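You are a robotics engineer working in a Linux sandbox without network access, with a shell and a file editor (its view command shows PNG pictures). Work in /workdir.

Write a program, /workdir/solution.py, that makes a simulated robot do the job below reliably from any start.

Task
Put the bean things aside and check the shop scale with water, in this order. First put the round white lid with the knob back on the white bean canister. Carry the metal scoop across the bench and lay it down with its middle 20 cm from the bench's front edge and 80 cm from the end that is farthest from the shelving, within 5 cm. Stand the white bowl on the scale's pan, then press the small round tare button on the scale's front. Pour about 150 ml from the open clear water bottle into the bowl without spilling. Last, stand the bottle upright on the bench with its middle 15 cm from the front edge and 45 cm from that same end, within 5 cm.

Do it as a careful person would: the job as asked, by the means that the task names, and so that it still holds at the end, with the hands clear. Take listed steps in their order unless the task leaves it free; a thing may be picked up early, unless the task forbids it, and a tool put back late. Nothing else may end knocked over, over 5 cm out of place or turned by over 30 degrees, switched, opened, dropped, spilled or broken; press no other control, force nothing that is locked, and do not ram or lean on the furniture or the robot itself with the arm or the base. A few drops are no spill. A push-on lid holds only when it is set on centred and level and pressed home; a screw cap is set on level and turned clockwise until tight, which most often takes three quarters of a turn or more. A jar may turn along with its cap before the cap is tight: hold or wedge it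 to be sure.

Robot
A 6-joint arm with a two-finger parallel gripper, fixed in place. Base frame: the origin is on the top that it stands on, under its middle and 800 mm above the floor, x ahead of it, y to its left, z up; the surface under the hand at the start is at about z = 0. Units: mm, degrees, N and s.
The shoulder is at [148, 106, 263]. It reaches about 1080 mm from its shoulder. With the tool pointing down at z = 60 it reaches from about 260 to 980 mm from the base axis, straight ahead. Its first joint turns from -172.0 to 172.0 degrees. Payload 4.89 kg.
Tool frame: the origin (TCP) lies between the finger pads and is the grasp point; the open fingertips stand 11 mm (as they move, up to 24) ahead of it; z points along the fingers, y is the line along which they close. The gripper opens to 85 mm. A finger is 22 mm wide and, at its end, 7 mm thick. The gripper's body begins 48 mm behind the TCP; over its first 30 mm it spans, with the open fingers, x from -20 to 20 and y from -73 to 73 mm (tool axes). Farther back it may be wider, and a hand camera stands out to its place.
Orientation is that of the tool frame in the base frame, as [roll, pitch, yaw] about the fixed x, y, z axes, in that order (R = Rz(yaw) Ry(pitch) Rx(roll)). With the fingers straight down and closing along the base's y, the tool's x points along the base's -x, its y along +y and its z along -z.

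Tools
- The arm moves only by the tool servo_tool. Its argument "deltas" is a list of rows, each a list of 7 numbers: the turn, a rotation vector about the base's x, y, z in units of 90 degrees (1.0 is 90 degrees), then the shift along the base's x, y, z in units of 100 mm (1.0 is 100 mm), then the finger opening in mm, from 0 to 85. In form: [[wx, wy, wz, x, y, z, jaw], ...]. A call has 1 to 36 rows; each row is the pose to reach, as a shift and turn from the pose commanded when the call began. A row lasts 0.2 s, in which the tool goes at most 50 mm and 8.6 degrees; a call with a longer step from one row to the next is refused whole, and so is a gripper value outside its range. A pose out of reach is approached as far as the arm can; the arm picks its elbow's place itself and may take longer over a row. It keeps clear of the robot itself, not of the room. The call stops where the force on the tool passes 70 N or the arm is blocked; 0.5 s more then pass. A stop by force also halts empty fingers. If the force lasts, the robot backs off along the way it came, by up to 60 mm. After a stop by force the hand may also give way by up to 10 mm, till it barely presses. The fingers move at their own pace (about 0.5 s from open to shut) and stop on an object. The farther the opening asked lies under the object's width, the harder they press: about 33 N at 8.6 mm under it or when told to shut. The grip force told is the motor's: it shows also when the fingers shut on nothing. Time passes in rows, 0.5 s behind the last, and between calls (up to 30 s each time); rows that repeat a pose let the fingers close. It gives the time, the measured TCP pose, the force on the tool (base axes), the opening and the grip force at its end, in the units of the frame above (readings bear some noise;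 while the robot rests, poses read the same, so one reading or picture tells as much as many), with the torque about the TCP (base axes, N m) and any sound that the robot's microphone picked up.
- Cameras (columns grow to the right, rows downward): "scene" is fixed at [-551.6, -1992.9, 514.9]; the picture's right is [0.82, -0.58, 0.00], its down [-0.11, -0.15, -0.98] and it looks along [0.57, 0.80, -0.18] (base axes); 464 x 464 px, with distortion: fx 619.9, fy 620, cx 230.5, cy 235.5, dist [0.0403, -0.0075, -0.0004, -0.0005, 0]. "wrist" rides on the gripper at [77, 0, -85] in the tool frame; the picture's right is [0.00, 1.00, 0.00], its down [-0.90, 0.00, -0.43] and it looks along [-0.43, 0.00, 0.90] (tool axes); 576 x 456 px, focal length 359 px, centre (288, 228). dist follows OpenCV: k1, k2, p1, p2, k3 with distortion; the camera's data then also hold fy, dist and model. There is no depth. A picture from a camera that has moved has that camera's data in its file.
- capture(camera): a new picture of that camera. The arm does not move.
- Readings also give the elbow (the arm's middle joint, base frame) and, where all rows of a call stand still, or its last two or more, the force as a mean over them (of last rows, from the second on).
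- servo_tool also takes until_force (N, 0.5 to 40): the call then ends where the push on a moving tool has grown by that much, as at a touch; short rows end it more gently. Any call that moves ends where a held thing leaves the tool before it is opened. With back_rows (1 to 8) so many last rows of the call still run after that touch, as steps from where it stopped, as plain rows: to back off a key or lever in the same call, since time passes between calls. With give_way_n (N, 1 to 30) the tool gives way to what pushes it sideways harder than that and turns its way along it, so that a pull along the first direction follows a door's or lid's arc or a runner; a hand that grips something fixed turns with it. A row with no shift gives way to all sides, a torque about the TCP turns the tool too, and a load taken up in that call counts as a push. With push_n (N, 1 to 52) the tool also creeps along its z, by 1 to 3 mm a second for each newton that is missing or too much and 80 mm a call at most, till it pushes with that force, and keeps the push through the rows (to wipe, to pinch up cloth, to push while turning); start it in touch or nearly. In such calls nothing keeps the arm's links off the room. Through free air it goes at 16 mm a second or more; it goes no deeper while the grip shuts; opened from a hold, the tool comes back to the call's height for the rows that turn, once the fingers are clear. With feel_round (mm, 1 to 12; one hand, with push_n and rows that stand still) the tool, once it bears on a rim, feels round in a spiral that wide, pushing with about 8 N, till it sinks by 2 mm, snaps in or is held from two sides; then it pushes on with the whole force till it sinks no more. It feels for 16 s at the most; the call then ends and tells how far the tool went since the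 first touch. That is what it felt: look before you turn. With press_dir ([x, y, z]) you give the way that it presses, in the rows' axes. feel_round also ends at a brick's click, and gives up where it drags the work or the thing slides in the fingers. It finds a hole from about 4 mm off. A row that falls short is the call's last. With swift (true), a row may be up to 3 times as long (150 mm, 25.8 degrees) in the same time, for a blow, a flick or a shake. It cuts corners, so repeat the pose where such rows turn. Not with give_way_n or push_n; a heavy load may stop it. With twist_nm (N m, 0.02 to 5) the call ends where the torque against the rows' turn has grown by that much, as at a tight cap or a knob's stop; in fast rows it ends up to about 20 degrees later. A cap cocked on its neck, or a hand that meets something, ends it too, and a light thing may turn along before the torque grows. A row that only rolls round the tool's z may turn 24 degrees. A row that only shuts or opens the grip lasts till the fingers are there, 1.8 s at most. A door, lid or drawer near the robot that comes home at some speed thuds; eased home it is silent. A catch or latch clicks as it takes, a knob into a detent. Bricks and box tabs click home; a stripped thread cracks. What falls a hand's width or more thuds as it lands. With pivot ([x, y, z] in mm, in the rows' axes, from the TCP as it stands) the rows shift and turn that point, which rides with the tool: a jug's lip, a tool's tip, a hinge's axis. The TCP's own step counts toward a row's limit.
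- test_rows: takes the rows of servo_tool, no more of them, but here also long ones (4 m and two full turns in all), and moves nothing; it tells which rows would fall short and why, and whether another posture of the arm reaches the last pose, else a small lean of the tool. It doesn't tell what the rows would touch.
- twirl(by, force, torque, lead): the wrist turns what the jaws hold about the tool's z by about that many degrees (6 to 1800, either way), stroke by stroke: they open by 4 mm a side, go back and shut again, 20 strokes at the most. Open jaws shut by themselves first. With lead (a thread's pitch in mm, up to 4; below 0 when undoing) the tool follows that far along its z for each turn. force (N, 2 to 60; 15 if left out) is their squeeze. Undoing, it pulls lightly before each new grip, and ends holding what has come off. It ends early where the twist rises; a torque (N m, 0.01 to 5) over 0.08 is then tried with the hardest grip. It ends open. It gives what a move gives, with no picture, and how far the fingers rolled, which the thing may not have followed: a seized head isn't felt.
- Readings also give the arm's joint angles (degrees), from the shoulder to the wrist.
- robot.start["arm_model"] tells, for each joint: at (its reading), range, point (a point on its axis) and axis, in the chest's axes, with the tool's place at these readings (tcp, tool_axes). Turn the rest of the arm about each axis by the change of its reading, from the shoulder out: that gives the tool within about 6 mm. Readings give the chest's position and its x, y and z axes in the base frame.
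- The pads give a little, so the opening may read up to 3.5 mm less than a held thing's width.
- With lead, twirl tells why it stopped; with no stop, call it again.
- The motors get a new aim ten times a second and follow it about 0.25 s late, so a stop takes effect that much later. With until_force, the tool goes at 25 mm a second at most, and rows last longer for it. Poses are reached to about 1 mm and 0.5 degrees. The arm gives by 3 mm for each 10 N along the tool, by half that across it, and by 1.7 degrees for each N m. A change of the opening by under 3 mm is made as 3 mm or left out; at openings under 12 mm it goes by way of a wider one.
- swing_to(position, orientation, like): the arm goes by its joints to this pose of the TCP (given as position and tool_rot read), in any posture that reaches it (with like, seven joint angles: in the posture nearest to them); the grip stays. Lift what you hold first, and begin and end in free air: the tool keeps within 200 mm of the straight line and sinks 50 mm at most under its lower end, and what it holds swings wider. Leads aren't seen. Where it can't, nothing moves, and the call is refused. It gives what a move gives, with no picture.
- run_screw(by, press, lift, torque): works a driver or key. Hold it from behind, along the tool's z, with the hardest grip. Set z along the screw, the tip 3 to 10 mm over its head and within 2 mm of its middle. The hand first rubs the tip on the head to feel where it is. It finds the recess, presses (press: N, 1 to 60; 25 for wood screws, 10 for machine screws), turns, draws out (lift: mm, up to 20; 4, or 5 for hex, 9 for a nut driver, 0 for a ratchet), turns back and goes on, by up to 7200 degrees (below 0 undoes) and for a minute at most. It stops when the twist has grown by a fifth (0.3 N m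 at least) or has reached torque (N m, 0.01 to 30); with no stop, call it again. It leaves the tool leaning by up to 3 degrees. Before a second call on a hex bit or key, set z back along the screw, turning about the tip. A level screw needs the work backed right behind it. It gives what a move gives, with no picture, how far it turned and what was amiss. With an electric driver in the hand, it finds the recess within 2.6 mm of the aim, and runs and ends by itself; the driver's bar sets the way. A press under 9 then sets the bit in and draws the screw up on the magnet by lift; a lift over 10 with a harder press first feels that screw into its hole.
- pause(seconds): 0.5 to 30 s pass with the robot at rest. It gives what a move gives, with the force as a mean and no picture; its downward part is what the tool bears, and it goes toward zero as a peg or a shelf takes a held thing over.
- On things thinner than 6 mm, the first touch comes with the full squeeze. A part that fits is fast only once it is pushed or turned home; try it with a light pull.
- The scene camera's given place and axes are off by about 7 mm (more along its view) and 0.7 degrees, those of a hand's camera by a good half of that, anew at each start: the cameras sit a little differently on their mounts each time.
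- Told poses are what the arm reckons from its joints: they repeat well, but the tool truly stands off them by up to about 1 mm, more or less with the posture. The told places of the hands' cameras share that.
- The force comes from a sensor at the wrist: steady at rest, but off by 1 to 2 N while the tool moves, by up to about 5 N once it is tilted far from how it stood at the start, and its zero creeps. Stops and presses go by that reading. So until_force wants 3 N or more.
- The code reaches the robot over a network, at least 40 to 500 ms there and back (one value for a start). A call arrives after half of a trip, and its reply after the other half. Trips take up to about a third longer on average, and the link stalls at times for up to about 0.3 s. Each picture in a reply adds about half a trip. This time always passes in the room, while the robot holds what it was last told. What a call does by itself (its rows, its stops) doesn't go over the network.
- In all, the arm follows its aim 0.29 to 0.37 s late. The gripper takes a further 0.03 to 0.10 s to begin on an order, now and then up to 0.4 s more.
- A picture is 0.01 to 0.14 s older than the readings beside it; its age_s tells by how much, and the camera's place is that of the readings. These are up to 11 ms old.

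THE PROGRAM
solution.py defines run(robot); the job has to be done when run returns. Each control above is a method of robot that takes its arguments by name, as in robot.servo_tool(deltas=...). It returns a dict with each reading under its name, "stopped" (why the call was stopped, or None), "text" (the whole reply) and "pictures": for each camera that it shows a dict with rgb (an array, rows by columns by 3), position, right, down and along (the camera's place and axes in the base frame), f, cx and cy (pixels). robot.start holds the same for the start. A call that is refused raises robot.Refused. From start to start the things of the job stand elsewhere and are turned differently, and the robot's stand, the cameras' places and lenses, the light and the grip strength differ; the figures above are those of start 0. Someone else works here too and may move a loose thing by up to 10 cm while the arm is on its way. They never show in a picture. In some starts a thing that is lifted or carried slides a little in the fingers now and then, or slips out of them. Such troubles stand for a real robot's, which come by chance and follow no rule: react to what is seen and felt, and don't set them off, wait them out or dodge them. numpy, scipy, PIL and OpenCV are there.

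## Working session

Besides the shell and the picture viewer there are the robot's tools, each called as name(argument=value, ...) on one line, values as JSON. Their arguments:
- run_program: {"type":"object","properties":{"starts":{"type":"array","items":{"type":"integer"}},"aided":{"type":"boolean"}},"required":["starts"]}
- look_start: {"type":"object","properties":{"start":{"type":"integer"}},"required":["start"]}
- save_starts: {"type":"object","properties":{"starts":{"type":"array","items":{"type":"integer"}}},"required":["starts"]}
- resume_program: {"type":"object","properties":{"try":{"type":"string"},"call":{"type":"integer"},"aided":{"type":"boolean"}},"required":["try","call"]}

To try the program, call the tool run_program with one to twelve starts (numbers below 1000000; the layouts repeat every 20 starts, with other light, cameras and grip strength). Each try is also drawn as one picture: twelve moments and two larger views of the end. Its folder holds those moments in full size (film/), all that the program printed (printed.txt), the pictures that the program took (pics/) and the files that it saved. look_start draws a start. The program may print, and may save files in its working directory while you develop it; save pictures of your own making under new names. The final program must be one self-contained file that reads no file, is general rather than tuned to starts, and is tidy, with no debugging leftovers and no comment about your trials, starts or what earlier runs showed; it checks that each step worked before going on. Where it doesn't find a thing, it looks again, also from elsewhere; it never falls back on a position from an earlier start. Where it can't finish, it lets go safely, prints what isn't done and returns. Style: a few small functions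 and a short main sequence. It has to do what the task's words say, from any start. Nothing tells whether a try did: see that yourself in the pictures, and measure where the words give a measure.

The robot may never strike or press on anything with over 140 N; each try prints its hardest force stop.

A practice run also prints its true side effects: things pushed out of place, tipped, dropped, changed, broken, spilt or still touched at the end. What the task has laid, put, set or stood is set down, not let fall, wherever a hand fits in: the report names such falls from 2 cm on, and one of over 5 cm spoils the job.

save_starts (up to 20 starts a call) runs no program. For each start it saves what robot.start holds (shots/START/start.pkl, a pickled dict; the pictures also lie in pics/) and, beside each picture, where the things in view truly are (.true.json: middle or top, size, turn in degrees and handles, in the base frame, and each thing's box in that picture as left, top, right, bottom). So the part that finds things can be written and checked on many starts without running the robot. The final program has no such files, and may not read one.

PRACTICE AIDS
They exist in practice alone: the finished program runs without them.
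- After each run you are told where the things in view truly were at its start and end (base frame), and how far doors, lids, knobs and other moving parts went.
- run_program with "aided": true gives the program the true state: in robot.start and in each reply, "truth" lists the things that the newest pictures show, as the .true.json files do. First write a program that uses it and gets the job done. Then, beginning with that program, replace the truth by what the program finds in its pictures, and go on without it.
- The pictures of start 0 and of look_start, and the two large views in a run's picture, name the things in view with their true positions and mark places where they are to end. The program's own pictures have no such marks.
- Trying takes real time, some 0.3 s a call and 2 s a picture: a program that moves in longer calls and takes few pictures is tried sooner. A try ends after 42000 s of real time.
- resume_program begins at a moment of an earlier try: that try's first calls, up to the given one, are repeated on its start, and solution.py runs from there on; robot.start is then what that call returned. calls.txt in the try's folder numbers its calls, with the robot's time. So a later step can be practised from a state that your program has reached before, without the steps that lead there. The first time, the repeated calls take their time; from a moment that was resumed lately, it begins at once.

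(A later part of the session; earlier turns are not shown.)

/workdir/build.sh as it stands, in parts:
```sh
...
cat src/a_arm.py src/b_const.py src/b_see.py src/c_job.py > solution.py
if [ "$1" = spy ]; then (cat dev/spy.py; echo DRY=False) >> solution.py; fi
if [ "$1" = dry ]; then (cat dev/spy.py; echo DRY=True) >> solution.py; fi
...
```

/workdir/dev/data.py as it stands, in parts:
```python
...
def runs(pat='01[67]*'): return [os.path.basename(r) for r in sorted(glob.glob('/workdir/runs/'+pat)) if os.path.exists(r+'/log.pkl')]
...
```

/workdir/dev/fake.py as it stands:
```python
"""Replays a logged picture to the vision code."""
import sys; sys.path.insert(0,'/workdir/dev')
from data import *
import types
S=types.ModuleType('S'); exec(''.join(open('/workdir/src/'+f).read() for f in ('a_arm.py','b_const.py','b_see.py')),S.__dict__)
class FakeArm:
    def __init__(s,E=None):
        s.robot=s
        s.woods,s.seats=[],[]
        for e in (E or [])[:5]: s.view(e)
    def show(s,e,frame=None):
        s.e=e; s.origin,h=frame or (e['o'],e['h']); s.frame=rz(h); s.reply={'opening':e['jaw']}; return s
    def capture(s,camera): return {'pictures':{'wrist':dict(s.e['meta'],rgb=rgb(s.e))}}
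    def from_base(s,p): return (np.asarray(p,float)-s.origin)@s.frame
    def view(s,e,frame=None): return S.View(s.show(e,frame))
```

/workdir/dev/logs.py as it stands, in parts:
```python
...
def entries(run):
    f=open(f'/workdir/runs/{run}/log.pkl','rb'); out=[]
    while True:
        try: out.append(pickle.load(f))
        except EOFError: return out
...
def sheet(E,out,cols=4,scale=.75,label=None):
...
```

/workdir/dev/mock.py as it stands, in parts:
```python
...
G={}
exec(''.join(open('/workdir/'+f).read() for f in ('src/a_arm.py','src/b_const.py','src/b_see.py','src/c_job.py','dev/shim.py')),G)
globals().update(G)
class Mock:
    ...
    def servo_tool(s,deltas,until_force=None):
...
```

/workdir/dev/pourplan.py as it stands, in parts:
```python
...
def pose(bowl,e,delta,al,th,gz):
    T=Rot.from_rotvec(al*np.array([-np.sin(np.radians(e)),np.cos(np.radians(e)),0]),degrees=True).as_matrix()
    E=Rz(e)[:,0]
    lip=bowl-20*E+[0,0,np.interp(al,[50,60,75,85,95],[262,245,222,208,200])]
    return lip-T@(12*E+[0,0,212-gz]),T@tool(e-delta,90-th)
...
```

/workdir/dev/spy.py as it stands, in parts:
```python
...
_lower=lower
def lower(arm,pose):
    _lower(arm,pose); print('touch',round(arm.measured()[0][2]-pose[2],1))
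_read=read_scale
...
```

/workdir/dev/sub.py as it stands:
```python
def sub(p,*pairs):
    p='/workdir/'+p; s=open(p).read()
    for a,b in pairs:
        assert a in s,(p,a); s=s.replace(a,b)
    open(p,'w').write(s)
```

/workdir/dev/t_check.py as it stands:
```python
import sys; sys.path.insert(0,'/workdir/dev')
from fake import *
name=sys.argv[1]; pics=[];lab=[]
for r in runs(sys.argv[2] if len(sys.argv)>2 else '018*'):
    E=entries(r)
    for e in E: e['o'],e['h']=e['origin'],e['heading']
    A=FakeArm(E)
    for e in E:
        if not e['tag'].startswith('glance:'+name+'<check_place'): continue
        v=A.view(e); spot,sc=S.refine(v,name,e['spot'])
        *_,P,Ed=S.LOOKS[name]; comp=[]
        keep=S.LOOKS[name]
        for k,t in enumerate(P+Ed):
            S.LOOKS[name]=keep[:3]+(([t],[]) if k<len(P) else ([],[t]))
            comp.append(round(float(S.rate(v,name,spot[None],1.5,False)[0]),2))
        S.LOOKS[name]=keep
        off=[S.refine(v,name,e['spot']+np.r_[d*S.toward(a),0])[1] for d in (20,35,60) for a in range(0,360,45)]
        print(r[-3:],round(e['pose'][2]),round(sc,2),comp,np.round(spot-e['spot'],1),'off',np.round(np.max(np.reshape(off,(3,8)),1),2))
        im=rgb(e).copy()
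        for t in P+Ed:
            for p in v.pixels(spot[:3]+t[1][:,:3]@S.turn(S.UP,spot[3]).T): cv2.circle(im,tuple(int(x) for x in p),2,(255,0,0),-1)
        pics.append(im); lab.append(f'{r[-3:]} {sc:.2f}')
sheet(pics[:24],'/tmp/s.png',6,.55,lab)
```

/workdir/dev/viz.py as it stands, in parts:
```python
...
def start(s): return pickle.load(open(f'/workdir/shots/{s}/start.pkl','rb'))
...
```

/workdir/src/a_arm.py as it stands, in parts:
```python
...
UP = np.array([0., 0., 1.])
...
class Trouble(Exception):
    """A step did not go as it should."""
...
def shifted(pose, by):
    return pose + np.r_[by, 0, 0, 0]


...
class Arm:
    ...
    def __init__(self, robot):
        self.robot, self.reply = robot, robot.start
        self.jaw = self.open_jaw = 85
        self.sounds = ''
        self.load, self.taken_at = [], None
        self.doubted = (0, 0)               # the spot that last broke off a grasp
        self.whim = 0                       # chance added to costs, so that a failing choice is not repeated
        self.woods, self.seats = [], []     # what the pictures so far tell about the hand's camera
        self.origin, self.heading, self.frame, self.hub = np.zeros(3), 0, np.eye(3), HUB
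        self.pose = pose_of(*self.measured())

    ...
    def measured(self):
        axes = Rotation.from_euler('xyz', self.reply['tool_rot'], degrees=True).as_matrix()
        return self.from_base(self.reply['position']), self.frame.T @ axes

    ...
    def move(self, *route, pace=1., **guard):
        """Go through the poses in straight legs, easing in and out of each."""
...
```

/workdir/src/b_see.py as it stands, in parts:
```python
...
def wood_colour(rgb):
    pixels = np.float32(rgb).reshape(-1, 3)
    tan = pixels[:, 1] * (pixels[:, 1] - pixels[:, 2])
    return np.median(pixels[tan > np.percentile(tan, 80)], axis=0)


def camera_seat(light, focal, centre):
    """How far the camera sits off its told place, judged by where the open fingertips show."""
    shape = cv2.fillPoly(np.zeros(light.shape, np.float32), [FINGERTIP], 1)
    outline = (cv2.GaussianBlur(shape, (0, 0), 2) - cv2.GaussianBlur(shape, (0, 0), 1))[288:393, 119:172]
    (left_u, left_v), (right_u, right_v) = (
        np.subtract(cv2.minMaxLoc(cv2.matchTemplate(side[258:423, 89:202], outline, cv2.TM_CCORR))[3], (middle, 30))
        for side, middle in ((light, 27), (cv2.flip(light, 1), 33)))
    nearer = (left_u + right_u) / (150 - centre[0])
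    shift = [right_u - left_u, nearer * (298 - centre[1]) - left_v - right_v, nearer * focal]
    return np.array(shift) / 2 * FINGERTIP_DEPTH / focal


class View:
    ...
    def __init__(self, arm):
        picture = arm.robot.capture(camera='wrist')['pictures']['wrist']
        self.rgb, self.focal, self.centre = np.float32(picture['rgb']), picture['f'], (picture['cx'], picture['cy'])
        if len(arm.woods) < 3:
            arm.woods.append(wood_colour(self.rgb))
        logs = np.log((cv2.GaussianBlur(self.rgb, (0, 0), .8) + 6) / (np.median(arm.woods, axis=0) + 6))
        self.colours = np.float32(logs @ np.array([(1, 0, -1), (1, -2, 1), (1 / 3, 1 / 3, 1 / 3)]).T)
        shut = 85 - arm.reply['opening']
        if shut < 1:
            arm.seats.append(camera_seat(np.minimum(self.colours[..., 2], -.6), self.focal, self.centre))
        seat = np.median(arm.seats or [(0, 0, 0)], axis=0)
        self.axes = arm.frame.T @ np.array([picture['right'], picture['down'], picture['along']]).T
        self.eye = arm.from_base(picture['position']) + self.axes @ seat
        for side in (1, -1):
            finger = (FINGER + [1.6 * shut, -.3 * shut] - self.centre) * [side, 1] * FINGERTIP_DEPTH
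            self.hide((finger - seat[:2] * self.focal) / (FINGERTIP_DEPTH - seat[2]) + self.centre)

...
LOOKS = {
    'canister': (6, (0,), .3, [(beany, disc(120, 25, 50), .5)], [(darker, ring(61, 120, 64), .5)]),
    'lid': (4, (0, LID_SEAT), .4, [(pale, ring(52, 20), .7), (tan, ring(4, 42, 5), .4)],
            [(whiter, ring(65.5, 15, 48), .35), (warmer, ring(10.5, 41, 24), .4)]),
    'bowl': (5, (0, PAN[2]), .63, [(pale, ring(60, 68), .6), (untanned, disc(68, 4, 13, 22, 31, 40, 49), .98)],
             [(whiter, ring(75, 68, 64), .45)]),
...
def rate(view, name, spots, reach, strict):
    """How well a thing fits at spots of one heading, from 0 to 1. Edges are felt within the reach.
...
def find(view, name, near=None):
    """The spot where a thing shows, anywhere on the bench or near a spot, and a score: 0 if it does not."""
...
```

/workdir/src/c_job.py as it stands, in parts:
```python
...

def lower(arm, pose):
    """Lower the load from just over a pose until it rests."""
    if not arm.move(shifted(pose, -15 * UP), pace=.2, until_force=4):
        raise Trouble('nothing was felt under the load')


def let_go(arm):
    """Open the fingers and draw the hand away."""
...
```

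```bash
cd /workdir; cp solution.py dev/sol_022_spy.py
python3 - <<'E'
import sys; sys.path.insert(0,'/workdir/dev')
from fake import *
E=entries('022_start270'); out=[e for e in E if 'pour' in e['tag'] and ('read_scale' in e['tag'] or 'check_place' in e['tag'])][3:]
E2=entries('022_start276'); out+=[e for e in E2 if e['tag'].startswith('glance:lid')][:4]
out+=[e for e in E if e['tag'].startswith('glance:scoop')][3:]+[e for e in entries('022_start268') if e['tag'].startswith('glance:scoop')][3:4]
for e in out: print(e['tag'][:40],np.round(e['pose'],1),e['time'])
sheet(out,'/tmp/s.png',4,.8)
E
cat runs/022_start270/calls.txt | sed 's/ s servo_tool/s/;s/ s capture/c/;s/ s test_rows/t/' | tr '\n' ';'
```

```text
glance:bottle<check_place<take<pour [-600.4  272.8   98.    71.2   63.     0. ] 236.9
read_scale<read_scale<pour [-243.2  523.6  413.    38.    63.     0. ] 274.5
read_scale<read_scale<pour [-243.2  523.6  413.    38.    63.     0. ] 305.1
read_scale<read_scale<pour [-243.2  523.6  413.    38.    63.     0. ] 335.4
read_scale<read_scale<pour [-243.2  523.6  413.    38.    63.     0. ] 365.6
glance:lid<inspect<take<close_canister [-798.   515.7  330.    14.   -12.     0. ] 28.7
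glance:lid<check_place<take<close_canist [-853.5  504.8  123.7   14.6  -12.     0. ] 32.3
glance:lid<check_place<take<close_canist [-853.5  504.8   83.7   14.6  -12.     0. ] 35.3
glance:lid<check_place<take<close_canist [-853.5  504.8   53.7   14.6  -12.     0. ] 37.9
glance:scoop<check_place<take<move_scoop [-201.3  109.    32.   -91.     0.     0. ] 96.5
glance:scoop<inspect<carry<move_scoop [-800.   200.   330.   -22.1    0.     0. ] 124.1
glance:scoop<check_place<take<move_scoop [-304.5   81.7   32.   -65.     0.     0. ] 76.4
1 1.8s;2 5.8s;3 6.0c;4 8.6s;5 8.8c;6 9.4t;7 12.0s;8 12.2c;9 12.8t;10 16.0s;11 16.2c;12 18.3t;13 21.5s;14 21.7c;15 24.1t;16 26.7s;17 26.9c;18 29.5t;19 32.1s;20 32.3c;21 32.6t;22 34.6s;23 34.8c;24 35.2t;25 39.0s;26 39.2c;27 41.7s;28 41.9c;29 44.0s;30 44.1c;31 46.2s;32 47.6s;33 51.7s;34 51.9t;35 54.6s;36 54.7c;37 57.9s;38 60.3s;39 61.3s;40 62.5s;41 65.4s;42 65.6t;43 67.0s;44 67.2c;45 67.4t;46 74.1s;47 74.2c;48 75.8t;49 79.1s;50 79.2c;51 81.2t;52 83.6s;53 83.7c;54 84.3t;55 90.7s;56 90.8c;57 93.8s;58 93.9c;59 96.5s;60 96.6c;61 98.7s;62 100.1s;63 104.5s;64 105.2t;65 113.2s;66 114.3s;67 117.4s;68 118.7s;69 122.7s;70 122.8t;71 124.1s;72 124.2c;73 124.6t;74 127.2s;75 127.4c;76 128.6t;77 131.8s;78 131.9c;79 133.2t;80 136.2s;81 136.3c;82 136.7t;83 139.7s;84 139.8c;85 140.4t;86 145.6s;87 145.8c;88 148.7s;89 148.8c;90 151.3s;91 151.4c;92 152.8s;93 154.2s;94 157.8s;95 158.1t;96 163.3s;97 166.3s;98 167.6s;99 170.2s;100 170.4t;101 173.8s;102 174.0c;103 174.3t;104 176.3s;105 176.5c;106 176.8t;107 182.1s;108 183.5s;109 185.6s;110 187.3s;111 187.5t;112 192.7s;113 192.9c;114 193.1t;115 198.8s;116 198.9c;117 200.0t;118 203.2s;119 203.4c;120 204.4t;121 208.1s;122 208.2c;123 208.5t;124 212.2s;125 212.3c;126 212.6t;127 217.7s;128 217.8c;129 218.3t;130 225.1s;131 225.3c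;132 234.0s;133 234.2c;134 236.9s;135 237.1c;136 238.4s;137 239.8s;138 243.5s;139 243.7t;140 250.5s;141 256.6s;142 265.2 s pause;143 268.5s;144 268.6t;145 274.5s;146 274.6c;147 275.0t;148 280.8s;149 286.9s;150 295.5 s pause;151 299.0s;152 299.1t;153 305.1s;154 305.2c;155 305.5t;156 311.4s;157 317.4s;158 326.1 s pause;159 329.4s;160 329.5t;161 335.4s;162 335.5c;163 335.8t;164 341.7s;165 347.7s;166 356.4 s pause;167 359.6s;168 359.8t;169 365.6s;170 365.8c;171 366.4t;172 373.4s;173 376.2s;174 377.4s;175 381.0s;176 381.2t;177 384.6s;178 384.8c;
```

View /tmp/s.png

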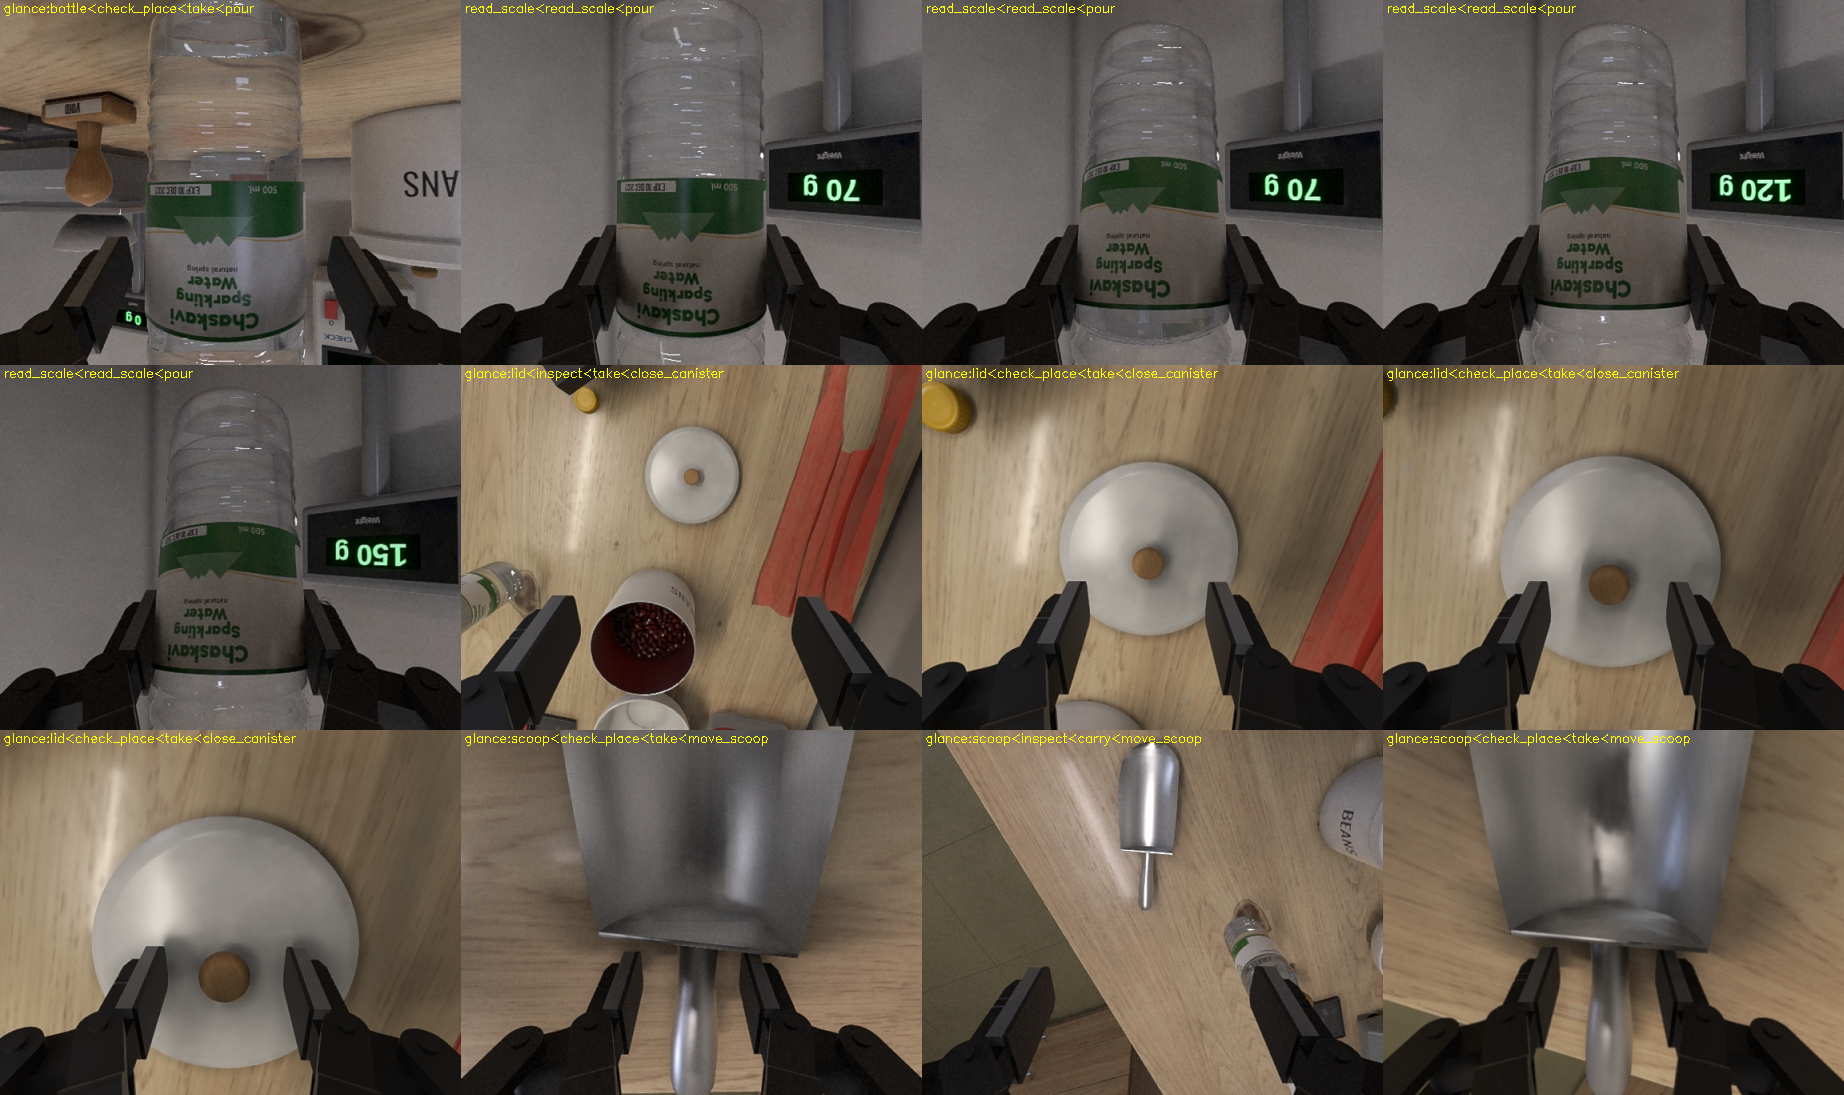

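```bash
cd /workdir; cat > solution.py <<'E'
import numpy as np
def run(robot):
    print(robot.start['position'])
    r = robot.servo_tool(deltas=[[0,0,0,0,0,-.55*t*t*(3-2*t),0] for t in np.linspace(0,1,11)[1:]], until_force=4)
    print(r['position'], r['stopped'], r['force'])
E
python3 dev/t_check.py lid '022*6'; cat > dev/t_margin.py <<'E'
"""Strict scores and components at inspects."""
import sys; sys.path.insert(0,'/workdir/dev')
from fake import *
import collections
R=collections.defaultdict(list)
for r in runs(sys.argv[1]):
    E=entries(r)
    for e in E: e['o'],e['h']=e['origin'],e['heading']
    A=FakeArm(E)
    for i,e in enumerate(E):
        if '<inspect' not in e['tag'] or not e['tag'].startswith('glance'): continue
        name=e['tag'].split(':')[1].split('<')[0]; v=A.view(e); spot,sc=S.find(v,name,e['spot'])
        if spot is None: print('none',r,i,e['tag']); continue
        keep=S.LOOKS[name]; *_,P,Ed=keep; comp=[]
        for k,t in enumerate(P+Ed):
            S.LOOKS[name]=keep[:3]+(([t],[]) if k<len(P) else ([],[t]))
            comp.append(float(S.rate(v,name,spot[None],.6*keep[0]+.6,True)[0]))
        S.LOOKS[name]=keep; R[name,int(spot[2])].append((round(sc,2),r[-3:],np.round(comp,2).tolist()))
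for k,v in sorted(R.items()):
    print(k,len(v),'least',S.LOOKS[k[0]][2],[t[2] for t in S.LOOKS[k[0]][3]+S.LOOKS[k[0]][4]],'min comp',np.min([x[2] for x in v],0))
    for x in sorted(v)[:3]: print('    ',float(x[0]),*x[1:])
E
python3 dev/t_margin.py '02[12]*'
```

```text
276 124 0.29 [1.0, 1.0, 0.33, 0.87] [-3. -3.  0.  0.] off [0.23 0.01 0.06]
276 84 0.14 [1.0, 1.0, 0.21, 0.65] [-4. -4.  0.  0.] off [0.14 0.06 0.07]
276 54 0.2 [1.0, 1.0, 0.2, 1.0] [-6.5 -2.   0.   0. ] off [0.16 0.13 0.21]
none 021_start252 37 glance:bowl<inspect<pour
none 021_start252 40 glance:bowl<inspect<pour
none 021_start252 43 glance:bowl<inspect<pour
none 021_start252 48 glance:bowl<inspect<pour
none 021_start252 57 glance:bowl<inspect<pour
none 021_start252 60 glance:bowl<inspect<pour
none 021_start252 63 glance:bowl<inspect<pour
none 021_start252 68 glance:bowl<inspect<pour
none 021_start252 71 glance:bowl<inspect<pour
none 021_start252 75 glance:bowl<inspect<pour
none 021_start252 81 glance:bowl<inspect<pour
none 021_start252 85 glance:bowl<inspect<pour
none 021_start252 88 glance:bowl<inspect<pour
none 021_start252 94 glance:bowl<inspect<pour
none 021_start252 97 glance:bowl<inspect<pour
('bottle', 0) 30 least 0.06 [0.1, 0.1] min comp [0.47 0.52]
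     0.23 268 [0.57, 0.57]
     0.23 272 [0.47, 0.52]
     0.27 264 [0.55, 0.58]
('bowl', 0) 17 least 0.63 [0.6, 0.98, 0.45] min comp [1.   1.   0.98]
     0.97 240 [1.0, 1.0, 0.98]
     0.97 274 [1.0, 1.0, 0.98]
     0.98 243 [1.0, 1.0, 0.99]
('bowl', 105) 31 least 0.63 [0.6, 0.98, 0.45] min comp [1.  1.  0.8]
     0.7 276 [1.0, 1.0, 0.92]
     0.73 270 [1.0, 1.0, 0.88]
     0.75 257 [1.0, 1.0, 0.86]
('canister', 0) 16 least 0.3 [0.5, 0.5] min comp [0.93 0.99]
     0.87 276 [0.97, 0.99]
     0.93 274 [0.94, 0.99]
     0.95 257 [0.96, 1.0]
('lid', 0) 16 least 0.4 [0.7, 0.4, 0.35, 0.4] min comp [1.   1.   0.94 1.  ]
     0.92 270 [1.0, 1.0, 0.94, 1.0]
     0.93 276 [1.0, 1.0, 0.99, 1.0]
     0.95 272 [1.0, 1.0, 1.0, 1.0]
('lid', 106) 16 least 0.4 [0.7, 0.4, 0.35, 0.4] min comp [1.   1.   0.97 1.  ]
     0.96 264 [1.0, 1.0, 0.98, 1.0]
     0.96 276 [1.0, 1.0, 0.97, 1.0]
     0.99 240 [1.0, 1.0, 1.0, 1.0]
('scale', 0) 33 least 0.15 [0.7, 0.5, 0.9, 0.25, 0.25] min comp [1.   1.   0.92 0.75 0.78]
     0.35 252 [1.0, 1.0, 0.94, 0.75, 0.8]
     0.42 262 [1.0, 1.0, 0.94, 0.79, 0.79]
     0.46 262 [1.0, 1.0, 0.94, 0.75, 0.78]
('scoop', 0) 35 least 0.25 [0.6, 0.4, 0.4, 0.3] min comp [1.   1.   0.8  0.81]
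     0.48 262 [1.0, 1.0, 0.84, 0.91]
     0.55 273 [1.0, 1.0, 0.9, 0.81]
     0.64 270 [1.0, 1.0, 0.92, 0.91]
```

resume_program(try="022_start270", call=66)

```text
start 270: the program ran to its end; ended at 118 s after 1 calls; force stops 1, the hardest at 70 N; side effects: scoop is still touched; picture: runs/023_start270/film.png
truly, at the start (base frame, mm): bean canister middle [180.0, 371.0, 60.0], turned 45.0 degrees; flour scoop middle [783.0, 510.0, 21.0], turned -47.0 degrees; packing bench top top [186.0, 267.0, 0.0], turned 45.0 degrees; cereal bowl middle [303.0, 544.0, 34.0], turned -148.0 degrees; shop scale pan top [456.0, 859.0, 105.0], turned 45.0 degrees; shop scale tare button middle [614.0, 786.0, 64.0], slid to -0.0 (shut 0.0, open 2.0); water bottle middle [415.0, 315.0, 107.0], turned 33.0 degrees; price checker switch middle [74.0, 595.0, 284.0], turned to -7.0 degrees (shut -7.0, open 7.0); lid middle [219.0, 728.0, 59.0], turned 135.0 degrees; rubber stamp middle [467.0, 438.0, 39.0], turned 45.0 degrees; food box middle [219.0, 728.0, 30.0], turned 135.0 degrees
truly, at the end (base frame, mm): bean canister middle [180.0, 371.0, 60.0], turned 45.0 degrees; flour scoop middle [329.0, 112.0, 25.0], turned 23.0 degrees; packing bench top top [186.0, 267.0, 0.0], turned 45.0 degrees; cereal bowl middle [303.0, 544.0, 34.0], turned -148.0 degrees; shop scale pan top [456.0, 859.0, 105.0], turned 45.0 degrees; shop scale tare button middle [614.0, 786.0, 64.0], slid to -0.0 (shut 0.0, open 2.0); water bottle middle [415.0, 315.0, 107.0], turned 33.0 degrees; rubber stamp middle [467.0, 438.0, 39.0], turned 45.0 degrees; lid middle [180.0, 371.0, 128.0], turned 58.0 degrees; right packing bench drawer middle [499.0, 460.0, -128.0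], slid to 0.0 (shut 0.0, open 620.0); ink pad middle [552.0, 537.0, 8.0], turned 45.0 degrees; left packing bench drawer middle [-7.0, -46.0, -128.0], slid to 0.0 (shut 0.0, open 620.0)
truly, parts that move: shop scale tare button slides from 0 (shut) to 2 (open) mm: -0 at the start, -0 to -0 on the way, -0 at the end; price checker switch turns from -7 (shut) to 7 (open) degrees: -7 at the start, -7 to -7 on the way, -7 at the end; left packing bench drawer slides from 0 (shut) to 620 (open) mm: 0 at the start, 0 to 0 on the way, 0 at the end; right packing bench drawer slides from 0 (shut) to 620 (open) mm: 0 at the start, 0 to 0 on the way, 0 at the end; top steel chest drawer slides from 0 (shut) to 455 (open) mm: 0 at the start, 0 to 0 on the way, 0 at the end
[369.2, 131.7, 72.9]
[370.1, 132.0, 24.6] stopped in row 10: the force on the tool passed its limit at 70 N (the readings are from after the stop); the commanded pose is now the measured one [1.2, 0.6, 2.4]
```

```bash
cd /workdir; cat > dev/t_seat.py <<'E'
import sys; sys.path.insert(0,'/workdir/dev')
from fake import *
np.set_printoptions(precision=1,suppress=True,linewidth=200)
for r in runs(sys.argv[1]):
    E=entries(r)
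    for e in E: e['o'],e['h']=e['origin'],e['heading']
    A=FakeArm(); n=None
    for e in E:
        A.view(e)
        if n is None and 'check_place' in e['tag']: n=len(A.seats)
    s=np.array(A.seats); m=np.median(s,0)
    print(r[-3:],len(s),'med',m,'first',n,np.median(s[:n],0)-m,'out',(abs(s-m).max(1)>1.5).sum(),'f',round(E[0]['meta']['f']))
    if len(sys.argv)>2: print(s[:14].T)
E
python3 dev/t_seat.py '0[12][128]*'; python3 dev/t_seat.py '022*276' v; python3 - <<'E'
import sys; sys.path.insert(0,'/workdir/dev')
from fake import *
E=entries('022_start276'); out=[]
for e in E[:8]:
    im=rgb(e); out.append(np.hstack([im[258:440,60:220],im[258:440,356:516]]))
sheet(out,'/tmp/s.png',4,1.4)
E
```

```text
221 33 med [-1.1  4.4  6.2] first 6 [-0.1 -0.1 -0.2] out 7 f 359
226 34 med [ 3.8  5.3 -2.9] first 6 [-0.1 -0.1  0. ] out 6 f 359
227 28 med [-0.2  7.  -2.9] first 7 [ 0.  -0.2  0. ] out 3 f 359
229 30 med [-3.5  2.3  0.8] first 6 [0.  0.1 0. ] out 2 f 359
232 27 med [-3.   5.4 -2.5] first 6 [ 0.  -0.1 -0.2] out 1 f 359
235 35 med [-5.8  1.1 -3.3] first 8 [ 0.  -0.1 -0.4] out 0 f 359
240 34 med [-0.6 -2.4  7.1] first 7 [-0.2  0.1 -0.4] out 2 f 359
243 30 med [ 0.5 -1.   0. ] first 6 [ 0.  -0.2  0.4] out 1 f 359
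245 31 med [ 0.5 -2.  -1.2] first 6 [ 0.1 -0.2 -0.4] out 2 f 359
251 29 med [-1.6  1.3  3.3] first 8 [ 0.  -0.1 -0.4] out 2 f 359
252 91 med [-4.5 -4.5  5. ] first 7 [0.  0.1 0. ] out 1 f 359
257 27 med [0.3 1.  0. ] first 6 [ 0.  -0.3  0. ] out 0 f 359
262 27 med [ 0.2 -0.9  2.9] first 6 [-0.8 -0.  -0.8] out 5 f 359
264 26 med [-2.1 -2.  -6.2] first 6 [0. 0. 0.] out 1 f 359
268 28 med [ 1.6  1.3 -5. ] first 7 [ 0.2 -0.1 -0.4] out 1 f 359
270 29 med [-0.8 -0.7 -4.6] first 8 [ 0.  -0.1  0. ] out 2 f 359
272 29 med [-4.   2.5 -7.1] first 8 [ 0.  -0.1  0. ] out 3 f 359
273 34 med [-0.2  3.1 -2.5] first 8 [ 0. -0.  0.] out 2 f 359
274 27 med [-0.2  4.7  2.9] first 6 [ 0.  -0.2  0. ] out 2 f 359
276 27 med [1.3 2.  4.2] first 6 [ 0.  -2.1  2.9] out 4 f 359
278 27 med [-1.1  1.6 -2.5] first 6 [-0.2 -0.2  0. ] out 1 f 359
279 28 med [-3.7  0.4  1.2] first 7 [ 0.  -0.2  0. ] out 1 f 359
276 27 med [1.3 2.  4.2] first 6 [ 0.  -2.1  2.9] out 4 f 359
[[ 1.1  3.7 -1.   1.3  1.9  1.3  1.9  1.1  1.3  1.3  1.1  1.1  1.3  1.3]
 [ 1.9 -2.3 -1.9  1.8 -6.4  2.1 -6.4  2.   1.8  1.9  1.9  2.2  1.8  1.9]
 [ 3.7 10.4 10.   4.2 15.8  4.2 16.7  4.6  4.2  4.2  4.6  4.6  4.2  4.2]]
```

View /tmp/s.png

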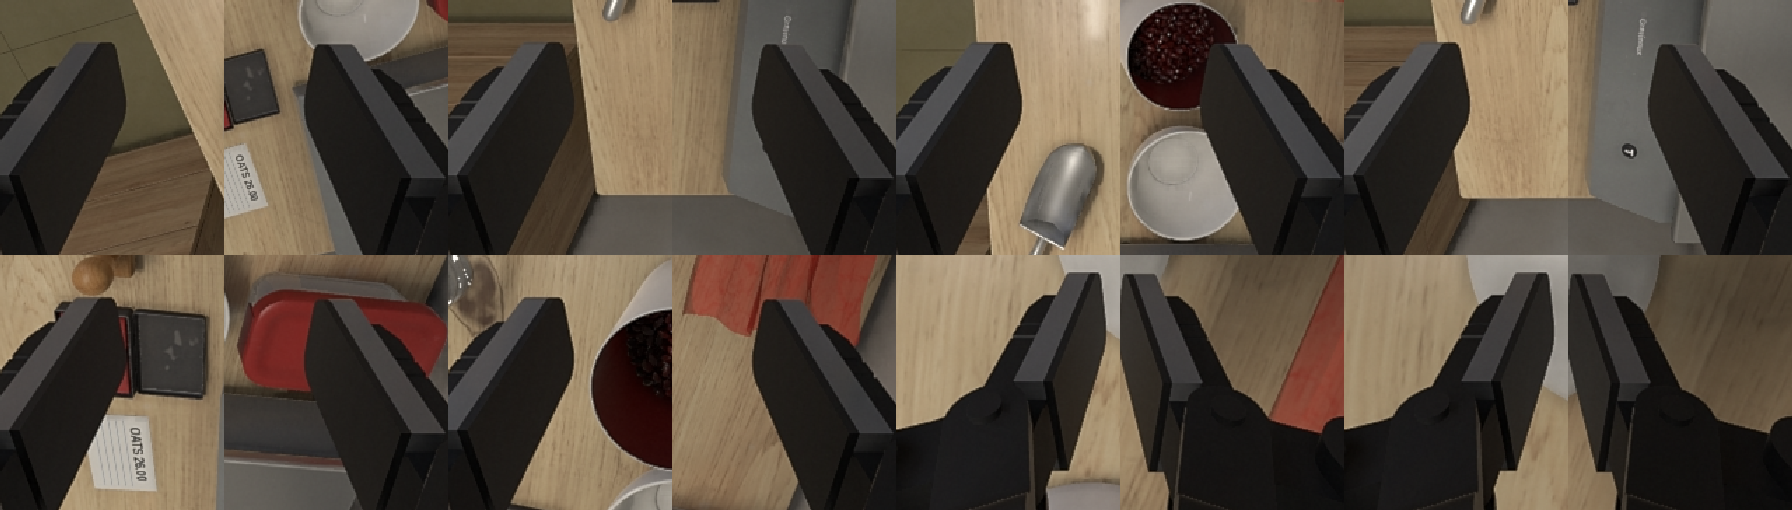

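```bash
cd /workdir; cat > dev/t_seat2.py <<'E'
import sys; sys.path.insert(0,'/workdir/dev')
from fake import *
np.set_printoptions(precision=1,suppress=True,linewidth=200)
W={}
for r in runs('0[12]*'):
    E=[e for e in entries(r) if e['jaw']>84]
    if len(E)<15: continue
    wood=np.median([S.wood_colour(rgb(e)) for e in E[:3]],0)
    L=[np.log((cv2.GaussianBlur(np.float32(rgb(e)),(0,0),.8)+6)/(wood+6)).mean(2).astype(np.float32) for e in E]
    f=E[0]['meta']['f']; c=(288,228)
    ref=np.median([S.camera_seat(np.minimum(l,-.6),f,c) for l in L],0)
    for k,fn in dict(mean=lambda L:np.mean(np.minimum(L,-.6),0),mx=lambda L:np.minimum(np.max(L,0),-.6),mean0=lambda L:np.mean(L,0),mx0=lambda L:np.minimum(np.max(L,0),-.2)).items():
        W.setdefault(k,[]).append([abs(S.camera_seat(np.float32(fn(L[:n])),f,c)-ref).max() for n in (1,2,3,4,5,6,8,15,99)])
for k,v in W.items(): print(k,len(v),np.max(v,0),np.mean(v,0))
E
python3 dev/t_seat2.py
```

```text
mean 33 [14.6  8.3  9.2  8.3  5.4  0.8  0.4  0.6  0.4] [1.4 0.6 0.9 0.5 0.4 0.2 0.2 0.2 0.1]
mx 33 [14.6  0.5  0.5  0.4  7.1  7.1  7.1 15.4 15.4] [1.4 0.2 0.2 0.2 0.4 0.4 0.5 0.9 1.9]
mean0 33 [7.9 7.5 8.3 0.8 0.8 0.8 0.8 0.8 0.8] [1.1 0.7 1.1 0.4 0.5 0.5 0.4 0.4 0.4]
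mx0 33 [7.9 0.8 0.8 0.8 0.8 0.8 0.8 0.4 9.2] [1.2 0.4 0.3 0.3 0.3 0.3 0.2 0.1 1.1]
```

```bash
cd /workdir; sed -i 's/for k,fn in dict(.*).items():/for k,fn in dict(m3=lambda L:np.mean(np.minimum(L,-.3),0),lin=lambda L:np.log(np.mean(np.exp(L),0)),lin6=lambda L:np.minimum(np.log(np.mean(np.exp(L),0)),-.6),lin3=lambda L:np.minimum(np.log(np.mean(np.exp(L),0)),-.3),mc=lambda L:np.minimum(np.mean(L,0),-.6),ex=lambda L:np.mean(np.exp(np.minimum(L,-.3)),0)).items():/' dev/t_seat2.py; python3 dev/t_seat2.py
```

```text
m3 33 [7.9 8.3 8.8 0.8 0.8 0.8 0.8 0.8 0.6] [1.2 0.7 1.  0.4 0.4 0.4 0.3 0.3 0.2]
lin 33 [7.9 7.9 8.3 0.8 0.8 0.8 0.8 0.8 0.8] [1.1 0.7 0.7 0.4 0.5 0.5 0.5 0.3 0.4]
lin6 33 [14.6  0.8  9.2  0.4  0.4  0.8  0.8  0.6  0.4] [1.4 0.3 0.5 0.2 0.2 0.2 0.2 0.1 0.1]
lin3 33 [7.9 8.3 8.3 0.8 0.8 0.8 0.8 0.8 0.8] [1.2 0.7 0.7 0.4 0.4 0.4 0.4 0.3 0.3]
mc 33 [14.6  8.3  9.2  0.5  0.8  0.8  0.8  0.6  0.4] [1.4 0.6 0.6 0.2 0.3 0.3 0.3 0.2 0.1]
ex 33 [7.9 7.5 8.3 0.8 0.8 0.8 0.8 0.8 0.8] [1.7 0.8 0.7 0.5 0.5 0.5 0.5 0.4 0.5]
```

```bash
cd /workdir; python3 - <<'E'
import sys; sys.path.insert(0,'dev')
from sub import sub
sub('src/b_see.py',
('''        if shut < 1:
            arm.seats.append(camera_seat(np.minimum(self.colours[..., 2], -.6), self.focal, self.centre))
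        seat = np.median(arm.seats or [(0, 0, 0)], axis=0)
''','''        if shut < 1:
            arm.lights.append(np.exp(self.colours[..., 2]))
        seat = camera_seat(arm.lights, self.focal, self.centre) if arm.lights else np.zeros(3)
'''),
('''def camera_seat(light, focal, centre):
    """How far the camera sits off its told place, judged by where the open fingertips show."""
''','''def camera_seat(lights, focal, centre):
    """How far the camera sits off its told place, by where the open fingertips show in many pictures."""
    light = np.minimum(np.log(np.mean(lights, axis=0)), -.6)
'''))
sub('src/a_arm.py',("self.woods, self.seats = [], []     #","self.woods, self.lights = [], []    #"))
sub('dev/fake.py',("s.woods,s.seats=[],[]","s.woods,s.lights=[],[]"),("for e in (E or [])[:5]: s.view(e)","for e in (E or [])[:6]: s.view(e)"))
sub('src/c_job.py',
('''    """Lower the load from just over a pose until it rests."""
    if not arm.move(shifted(pose, -15 * UP), pace=.2, until_force=4):
        raise Trouble('nothing was felt under the load')
''','''    """Lower the load from just over the pose in which it rests, and a little beyond unless it is felt to."""
    arm.move(shifted(pose, -4 * UP), pace=.2, until_force=4)
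'''))
from logs import *
for r in ('022_start279','022_start264','022_start270','022_start272'):
    t=[e['time'] for e in entries(r) if e['tag'].startswith('glance:bottle<check_place')][-1]
    print(r,[l.strip() for l in open(f'runs/{r}/calls.txt') if 0<=float(l.split()[1])-t<1])
E
cat > solution.py <<'E'
def run(robot):
    for jaw in range(59, 30, -3):
        r = robot.servo_tool(deltas=[[0,0,0,0,0,0,jaw]]*2)
        print(jaw, r['opening'], r['gripper_force'], r.get('heard') or '', end=' | ')
        if r.get('heard'): break
E
python3 dev/t_check.py lid '022*6'
```

```text
022_start279 ['130 228.8 s servo_tool', '131 229.0 s capture']
022_start264 ['128 202.7 s servo_tool', '129 202.8 s capture']
022_start270 ['134 236.9 s servo_tool', '135 237.1 s capture']
022_start272 ['139 229.9 s servo_tool', '140 230.0 s capture']
276 124 0.98 [1.0, 1.0, 0.98, 1.0] [1. 0. 0. 0.] off [0.09 0.   0.05]
276 84 0.96 [1.0, 1.0, 0.96, 1.0] [1.  0.5 0.  0. ] off [0.05 0.04 0.14]
276 54 0.93 [1.0, 1.0, 0.93, 1.0] [1. 0. 0. 0.] off [0.06 0.06 0.32]
```

```bash
cd /workdir; python3 - <<'E'
import sys; sys.path.insert(0,'dev')
from sub import sub
sub('src/c_job.py',
('''    """Lower the load from just over the pose in which it rests, and a little beyond unless it is felt to."""
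    arm.move(shifted(pose, -4 * UP), pace=.2, until_force=4)
''','''    """Lower the load until it is felt to rest (True then), or to just under the pose in which it should."""
    return arm.move(shifted(pose, -4 * UP), pace=.2, until_force=4)
'''),
('''    lower(arm, pose)
    let_go(arm)
    things[name] = np.r_[goal''','''    if not lower(arm, pose) and goal[2] > 0:
        raise Trouble(f'nothing was felt under the {name}')
    let_go(arm)
    things[name] = np.r_[goal'''))
sub('dev/spy.py',("_lower(arm,pose); print('touch',round(arm.measured()[0][2]-pose[2],1))","r=_lower(arm,pose); print('touch' if r else 'NOTOUCH',round(arm.measured()[0][2]-pose[2],1)); return r"))
E
```

```text
(no output)
```

resume_program(try="022_start279", call=131)

```text
start 279: the program ran to its end; ended at 243 s after 10 calls; force stops 0; side effects: water is still touched; picture: runs/024_start279/film.png
truly, at the start (base frame, mm): bean canister middle [453.0, -236.0, 60.0], turned 126.0 degrees; flour scoop middle [376.0, -699.0, 21.0], turned -98.0 degrees; packing bench top top [302.0, -221.0, 0.0], turned -45.0 degrees; cereal bowl middle [579.0, -354.0, 34.0], turned 124.0 degrees; shop scale pan top [895.0, -491.0, 105.0], turned -45.0 degrees; shop scale tare button middle [822.0, -649.0, 64.0], slid to -0.0 (shut 0.0, open 2.0); water bottle middle [251.0, -603.0, 107.0], turned 61.0 degrees; price checker switch middle [630.0, -109.0, 284.0], turned to -7.0 degrees (shut -7.0, open 7.0); lid middle [764.0, -254.0, 59.0], turned 45.0 degrees; food box middle [764.0, -254.0, 30.0], turned 45.0 degrees; plastic bag middle [468.0, 43.0, 12.0], its own corners [[545.0, -131.0, 20.0], [650.0, -10.0, 24.0], [351.0, 225.0, 11.0], [267.0, 138.0, 18.0]],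 68% lying open; lid middle [334.0, -108.0, 22.0], turned -45.0 degrees
truly, at the end (base frame, mm): bean canister middle [452.0, -236.0, 60.0], turned 126.0 degrees; flour scoop middle [156.0, -366.0, 21.0], turned -74.0 degrees; cereal bowl middle [882.0, -488.0, 139.0], turned 83.0 degrees; shop scale tare button middle [822.0, -649.0, 64.0], slid to -0.0 (shut 0.0, open 2.0); water bottle middle [252.0, -604.0, 107.0], turned 62.0 degrees; rubber stamp middle [474.0, -502.0, 39.0], turned -45.0 degrees; ink pad middle [573.0, -587.0, 8.0], turned -45.0 degrees; right packing bench drawer middle [496.0, -534.0, -128.0], slid to 0.0 (shut 0.0, open 620.0); lid middle [452.0, -236.0, 128.0], turned -54.0 degrees; lid middle [177.0, -177.0, 7.0], turned -45.0 degrees; price card middle [669.0, -717.0, 1.0], turned -42.0 degrees
truly, parts that move: shop scale tare button slides from 0 (shut) to 2 (open) mm: -0 at the start, -0 to 1 on the way, -0 at the end; price checker switch turns from -7 (shut) to 7 (open) degrees: -7 at the start, -7 to -7 on the way, -7 at the end; left packing bench drawer slides from 0 (shut) to 620 (open) mm: 0 at the start, 0 to 0 on the way, 0 at the end; right packing bench drawer slides from 0 (shut) to 620 (open) mm: 0 at the start, 0 to 0 on the way, 0 at the end; top steel chest drawer slides from 0 (shut) to 455 (open) mm: 0 at the start, 0 to 0 on the way, 0 at the end
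59 60.4 3.1  | 56 58.8 7.0  | 53 57.6 10.9  | 50 56.8 13.9  | 47 55.6 20.2  | 44 55.6 20.3  | 41 55.6 19.7  | 38 55.6 19.7  | 35 55.6 19.7  | 32 55.6 19.9  |
```

resume_program(try="022_start264", call=129)

```text
start 264: the program ran to its end; ended at 217 s after 10 calls; force stops 0; side effects: water is still touched; picture: runs/025_start264/film.png
truly, at the start (base frame, mm): bean canister middle [494.0, 124.0, 60.0], turned 5.0 degrees; flour scoop middle [863.0, -165.0, 21.0], turned -180.0 degrees; packing bench top top [370.0, 57.0, 0.0], turned 0.0 degrees; cereal bowl middle [660.0, 157.0, 34.0], turned -92.0 degrees; shop scale pan top [980.0, 285.0, 105.0], turned 0.0 degrees; shop scale tare button middle [1040.0, 121.0, 64.0], slid to -0.0 (shut 0.0, open 2.0); water bottle middle [599.0, -209.0, 107.0], turned 41.0 degrees; lid middle [250.0, 0.0, 7.0], turned 0.0 degrees; lid middle [313.0, 160.0, 22.0], turned 0.0 degrees; price checker switch middle [523.0, 369.0, 284.0], turned to -7.0 degrees (shut -7.0, open 7.0); rubber stamp middle [690.0, -20.0, 39.0], turned 0.0 degrees
truly, at the end (base frame, mm): bean canister middle [494.0, 124.0, 60.0], turned 4.0 degrees; flour scoop middle [363.0, -149.0, 21.0], turned 152.0 degrees; packing bench top top [370.0, 57.0, 0.0], turned 0.0 degrees; cereal bowl middle [963.0, 276.0, 139.0], turned -133.0 degrees; shop scale tare button middle [1040.0, 121.0, 64.0], slid to -0.0 (shut 0.0, open 2.0); water bottle middle [599.0, -211.0, 107.0], turned 39.0 degrees; rubber stamp middle [690.0, -20.0, 39.0], turned 0.0 degrees; ink pad middle [820.0, -10.0, 8.0], turned 0.0 degrees; right packing bench drawer middle [728.0, -27.0, -128.0], slid to 0.0 (shut 0.0, open 620.0); lid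 middle [494.0, 124.0, 128.0], turned -16.0 degrees; price card middle [980.0, -35.0, 1.0], turned 3.0 degrees
truly, parts that move: shop scale tare button slides from 0 (shut) to 2 (open) mm: -0 at the start, -0 to 0.9 on the way, -0 at the end; price checker switch turns from -7 (shut) to 7 (open) degrees: -7 at the start, -7 to -7 on the way, -7 at the end; left packing bench drawer slides from 0 (shut) to 620 (open) mm: 0 at the start, 0 to 0 on the way, 0 at the end; right packing bench drawer slides from 0 (shut) to 620 (open) mm: 0 at the start, 0 to 0 on the way, 0 at the end
59 59.5 3.4  | 56 58.1 6.1  | 53 56.4 11.5  | 50 54.5 14.1  | 47 52.3 19.0  | 44 52.3 18.7  | 41 52.3 18.8  | 38 52.3 19.0  | 35 52.3 18.9  | 32 52.3 19.3  |
```

resume_program(try="022_start270", call=135)

```text
start 270: the program ran to its end; ended at 251 s after 10 calls; force stops 1, the hardest at 70 N; side effects: water is still touched; picture: runs/026_start270/film.png
truly, at the start (base frame, mm): bean canister middle [180.0, 371.0, 60.0], turned 45.0 degrees; flour scoop middle [783.0, 510.0, 21.0], turned -47.0 degrees; packing bench top top [186.0, 267.0, 0.0], turned 45.0 degrees; cereal bowl middle [303.0, 544.0, 34.0], turned -148.0 degrees; shop scale pan top [456.0, 859.0, 105.0], turned 45.0 degrees; shop scale tare button middle [614.0, 786.0, 64.0], slid to -0.0 (shut 0.0, open 2.0); water bottle middle [415.0, 315.0, 107.0], turned 33.0 degrees; price checker switch middle [74.0, 595.0, 284.0], turned to -7.0 degrees (shut -7.0, open 7.0); lid middle [219.0, 728.0, 59.0], turned 135.0 degrees; rubber stamp middle [467.0, 438.0, 39.0], turned 45.0 degrees; food box middle [219.0, 728.0, 30.0], turned 135.0 degrees
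truly, at the end (base frame, mm): bean canister middle [180.0, 371.0, 60.0], turned 45.0 degrees; flour scoop middle [326.0, 106.0, 21.0], turned 21.0 degrees; cereal bowl middle [451.0, 841.0, 139.0], turned -146.0 degrees; shop scale tare button middle [614.0, 786.0, 64.0], slid to -0.0 (shut 0.0, open 2.0); water bottle middle [414.0, 315.0, 107.0], turned 35.0 degrees; rubber stamp middle [467.0, 438.0, 39.0], turned 45.0 degrees; lid middle [180.0, 371.0, 128.0], turned 58.0 degrees; ink pad middle [552.0, 537.0, 8.0], turned 45.0 degrees; right packing bench drawer middle [499.0, 460.0, -128.0], slid to 0.0 (shut 0.0, open 620.0); lid middle [141.0, 141.0, 7.0], turned 45.0 degrees; price card middle [682.0, 633.0, 1.0], turned 48.0 degrees
truly, parts that move: shop scale tare button slides from 0 (shut) to 2 (open) mm: -0 at the start, -0 to 1.4 on the way, -0 at the end; price checker switch turns from -7 (shut) to 7 (open) degrees: -7 at the start, -7 to -7 on the way, -7 at the end; right packing bench drawer slides from 0 (shut) to 620 (open) mm: 0 at the start, 0 to 0 on the way, 0 at the end; left packing bench drawer slides from 0 (shut) to 620 (open) mm: 0 at the start, 0 to 0 on the way, 0 at the end
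59 60.9 4.3  | 56 59.2 7.9  | 53 58.0 13.9  | 50 56.8 16.6  | 47 55.6 20.5  | 44 55.3 20.8  | 41 55.3 20.3  | 38 55.3 21.0  | 35 55.3 20.6  | 32 55.3 20.7  |
```

resume_program(try="022_start272", call=140)

```text
start 272: the program ran to its end; ended at 237 s after 4 calls; force stops 0; side effects: water broken; water is still touched; picture: runs/027_start272/film.png
truly, at the start (base frame, mm): bean canister middle [501.0, -225.0, 60.0], turned -163.0 degrees; flour scoop middle [367.0, -724.0, 21.0], turned 147.0 degrees; packing bench top top [302.0, -221.0, 0.0], turned -45.0 degrees; cereal bowl middle [629.0, -375.0, 34.0], turned -45.0 degrees; shop scale pan top [895.0, -491.0, 105.0], turned -45.0 degrees; shop scale tare button middle [822.0, -649.0, 64.0], slid to -0.0 (shut 0.0, open 2.0); water bottle middle [395.0, -433.0, 107.0], turned 74.0 degrees; price checker switch middle [630.0, -109.0, 284.0], turned to -7.0 degrees (shut -7.0, open 7.0); plastic bag middle [468.0, 43.0, 12.0], its own corners [[545.0, -131.0, 20.0], [650.0, -10.0, 24.0], [351.0, 225.0, 11.0], [267.0, 138.0, 18.0]], 68% lying open; lid middle [334.0, -108.0, 22.0], turned -45.0 degrees
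truly, at the end (base frame, mm): bean canister middle [501.0, -226.0, 60.0], turned -163.0 degrees; flour scoop middle [167.0, -370.0, 21.0], turned 75.0 degrees; packing bench top top [302.0, -221.0, 0.0], turned -45.0 degrees; cereal bowl middle [884.0, -490.0, 139.0], turned -56.0 degrees; shop scale pan top [895.0, -491.0, 105.0], turned -45.0 degrees; shop scale tare button middle [822.0, -649.0, 64.0], slid to -0.0 (shut 0.0, open 2.0); water bottle middle [397.0, -434.0, 107.0], turned 76.0 degrees; rubber stamp middle [474.0, -502.0, 39.0], turned -45.0 degrees; lid middle [501.0, -226.0, 127.0], turned -48.0 degrees; ink pad middle [573.0, -587.0, 8.0], turned -45.0 degrees; right packing bench drawer middle [496.0, -534.0, -128.0], slid to 0.0 (shut 0.0, open 620.0); lid middle [177.0, -177.0, 7.0], turned -45.0 degrees; lid middle [764.0, -254.0, 59.0], turned 45.0 degrees; price card middle [669.0, -717.0, 1.0], turned -42.0 degrees; food box middle [764.0, -254.0, 30.0], turned 45.0 degrees; price checker switch middle [630.0, -109.0, 284.0], turned to -7.0 degrees (shut -7.0, open 7.0)
truly, parts that move: shop scale tare button slides from 0 (shut) to 2 (open) mm: -0 at the start, -0 to 1.5 on the way, -0 at the end; price checker switch turns from -7 (shut) to 7 (open) degrees: -7 at the start, -7 to -7 on the way, -7 at the end; left packing bench drawer slides from 0 (shut) to 620 (open) mm: 0 at the start, 0 to 0 on the way, 0 at the end; right packing bench drawer slides from 0 (shut) to 620 (open) mm: 0 at the start, 0 to 0 on the way, 0 at the end
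59 60.0 6.5  | 56 58.0 13.9  | 53 55.6 13.0  | 50 53.6 18.8 crack |
```

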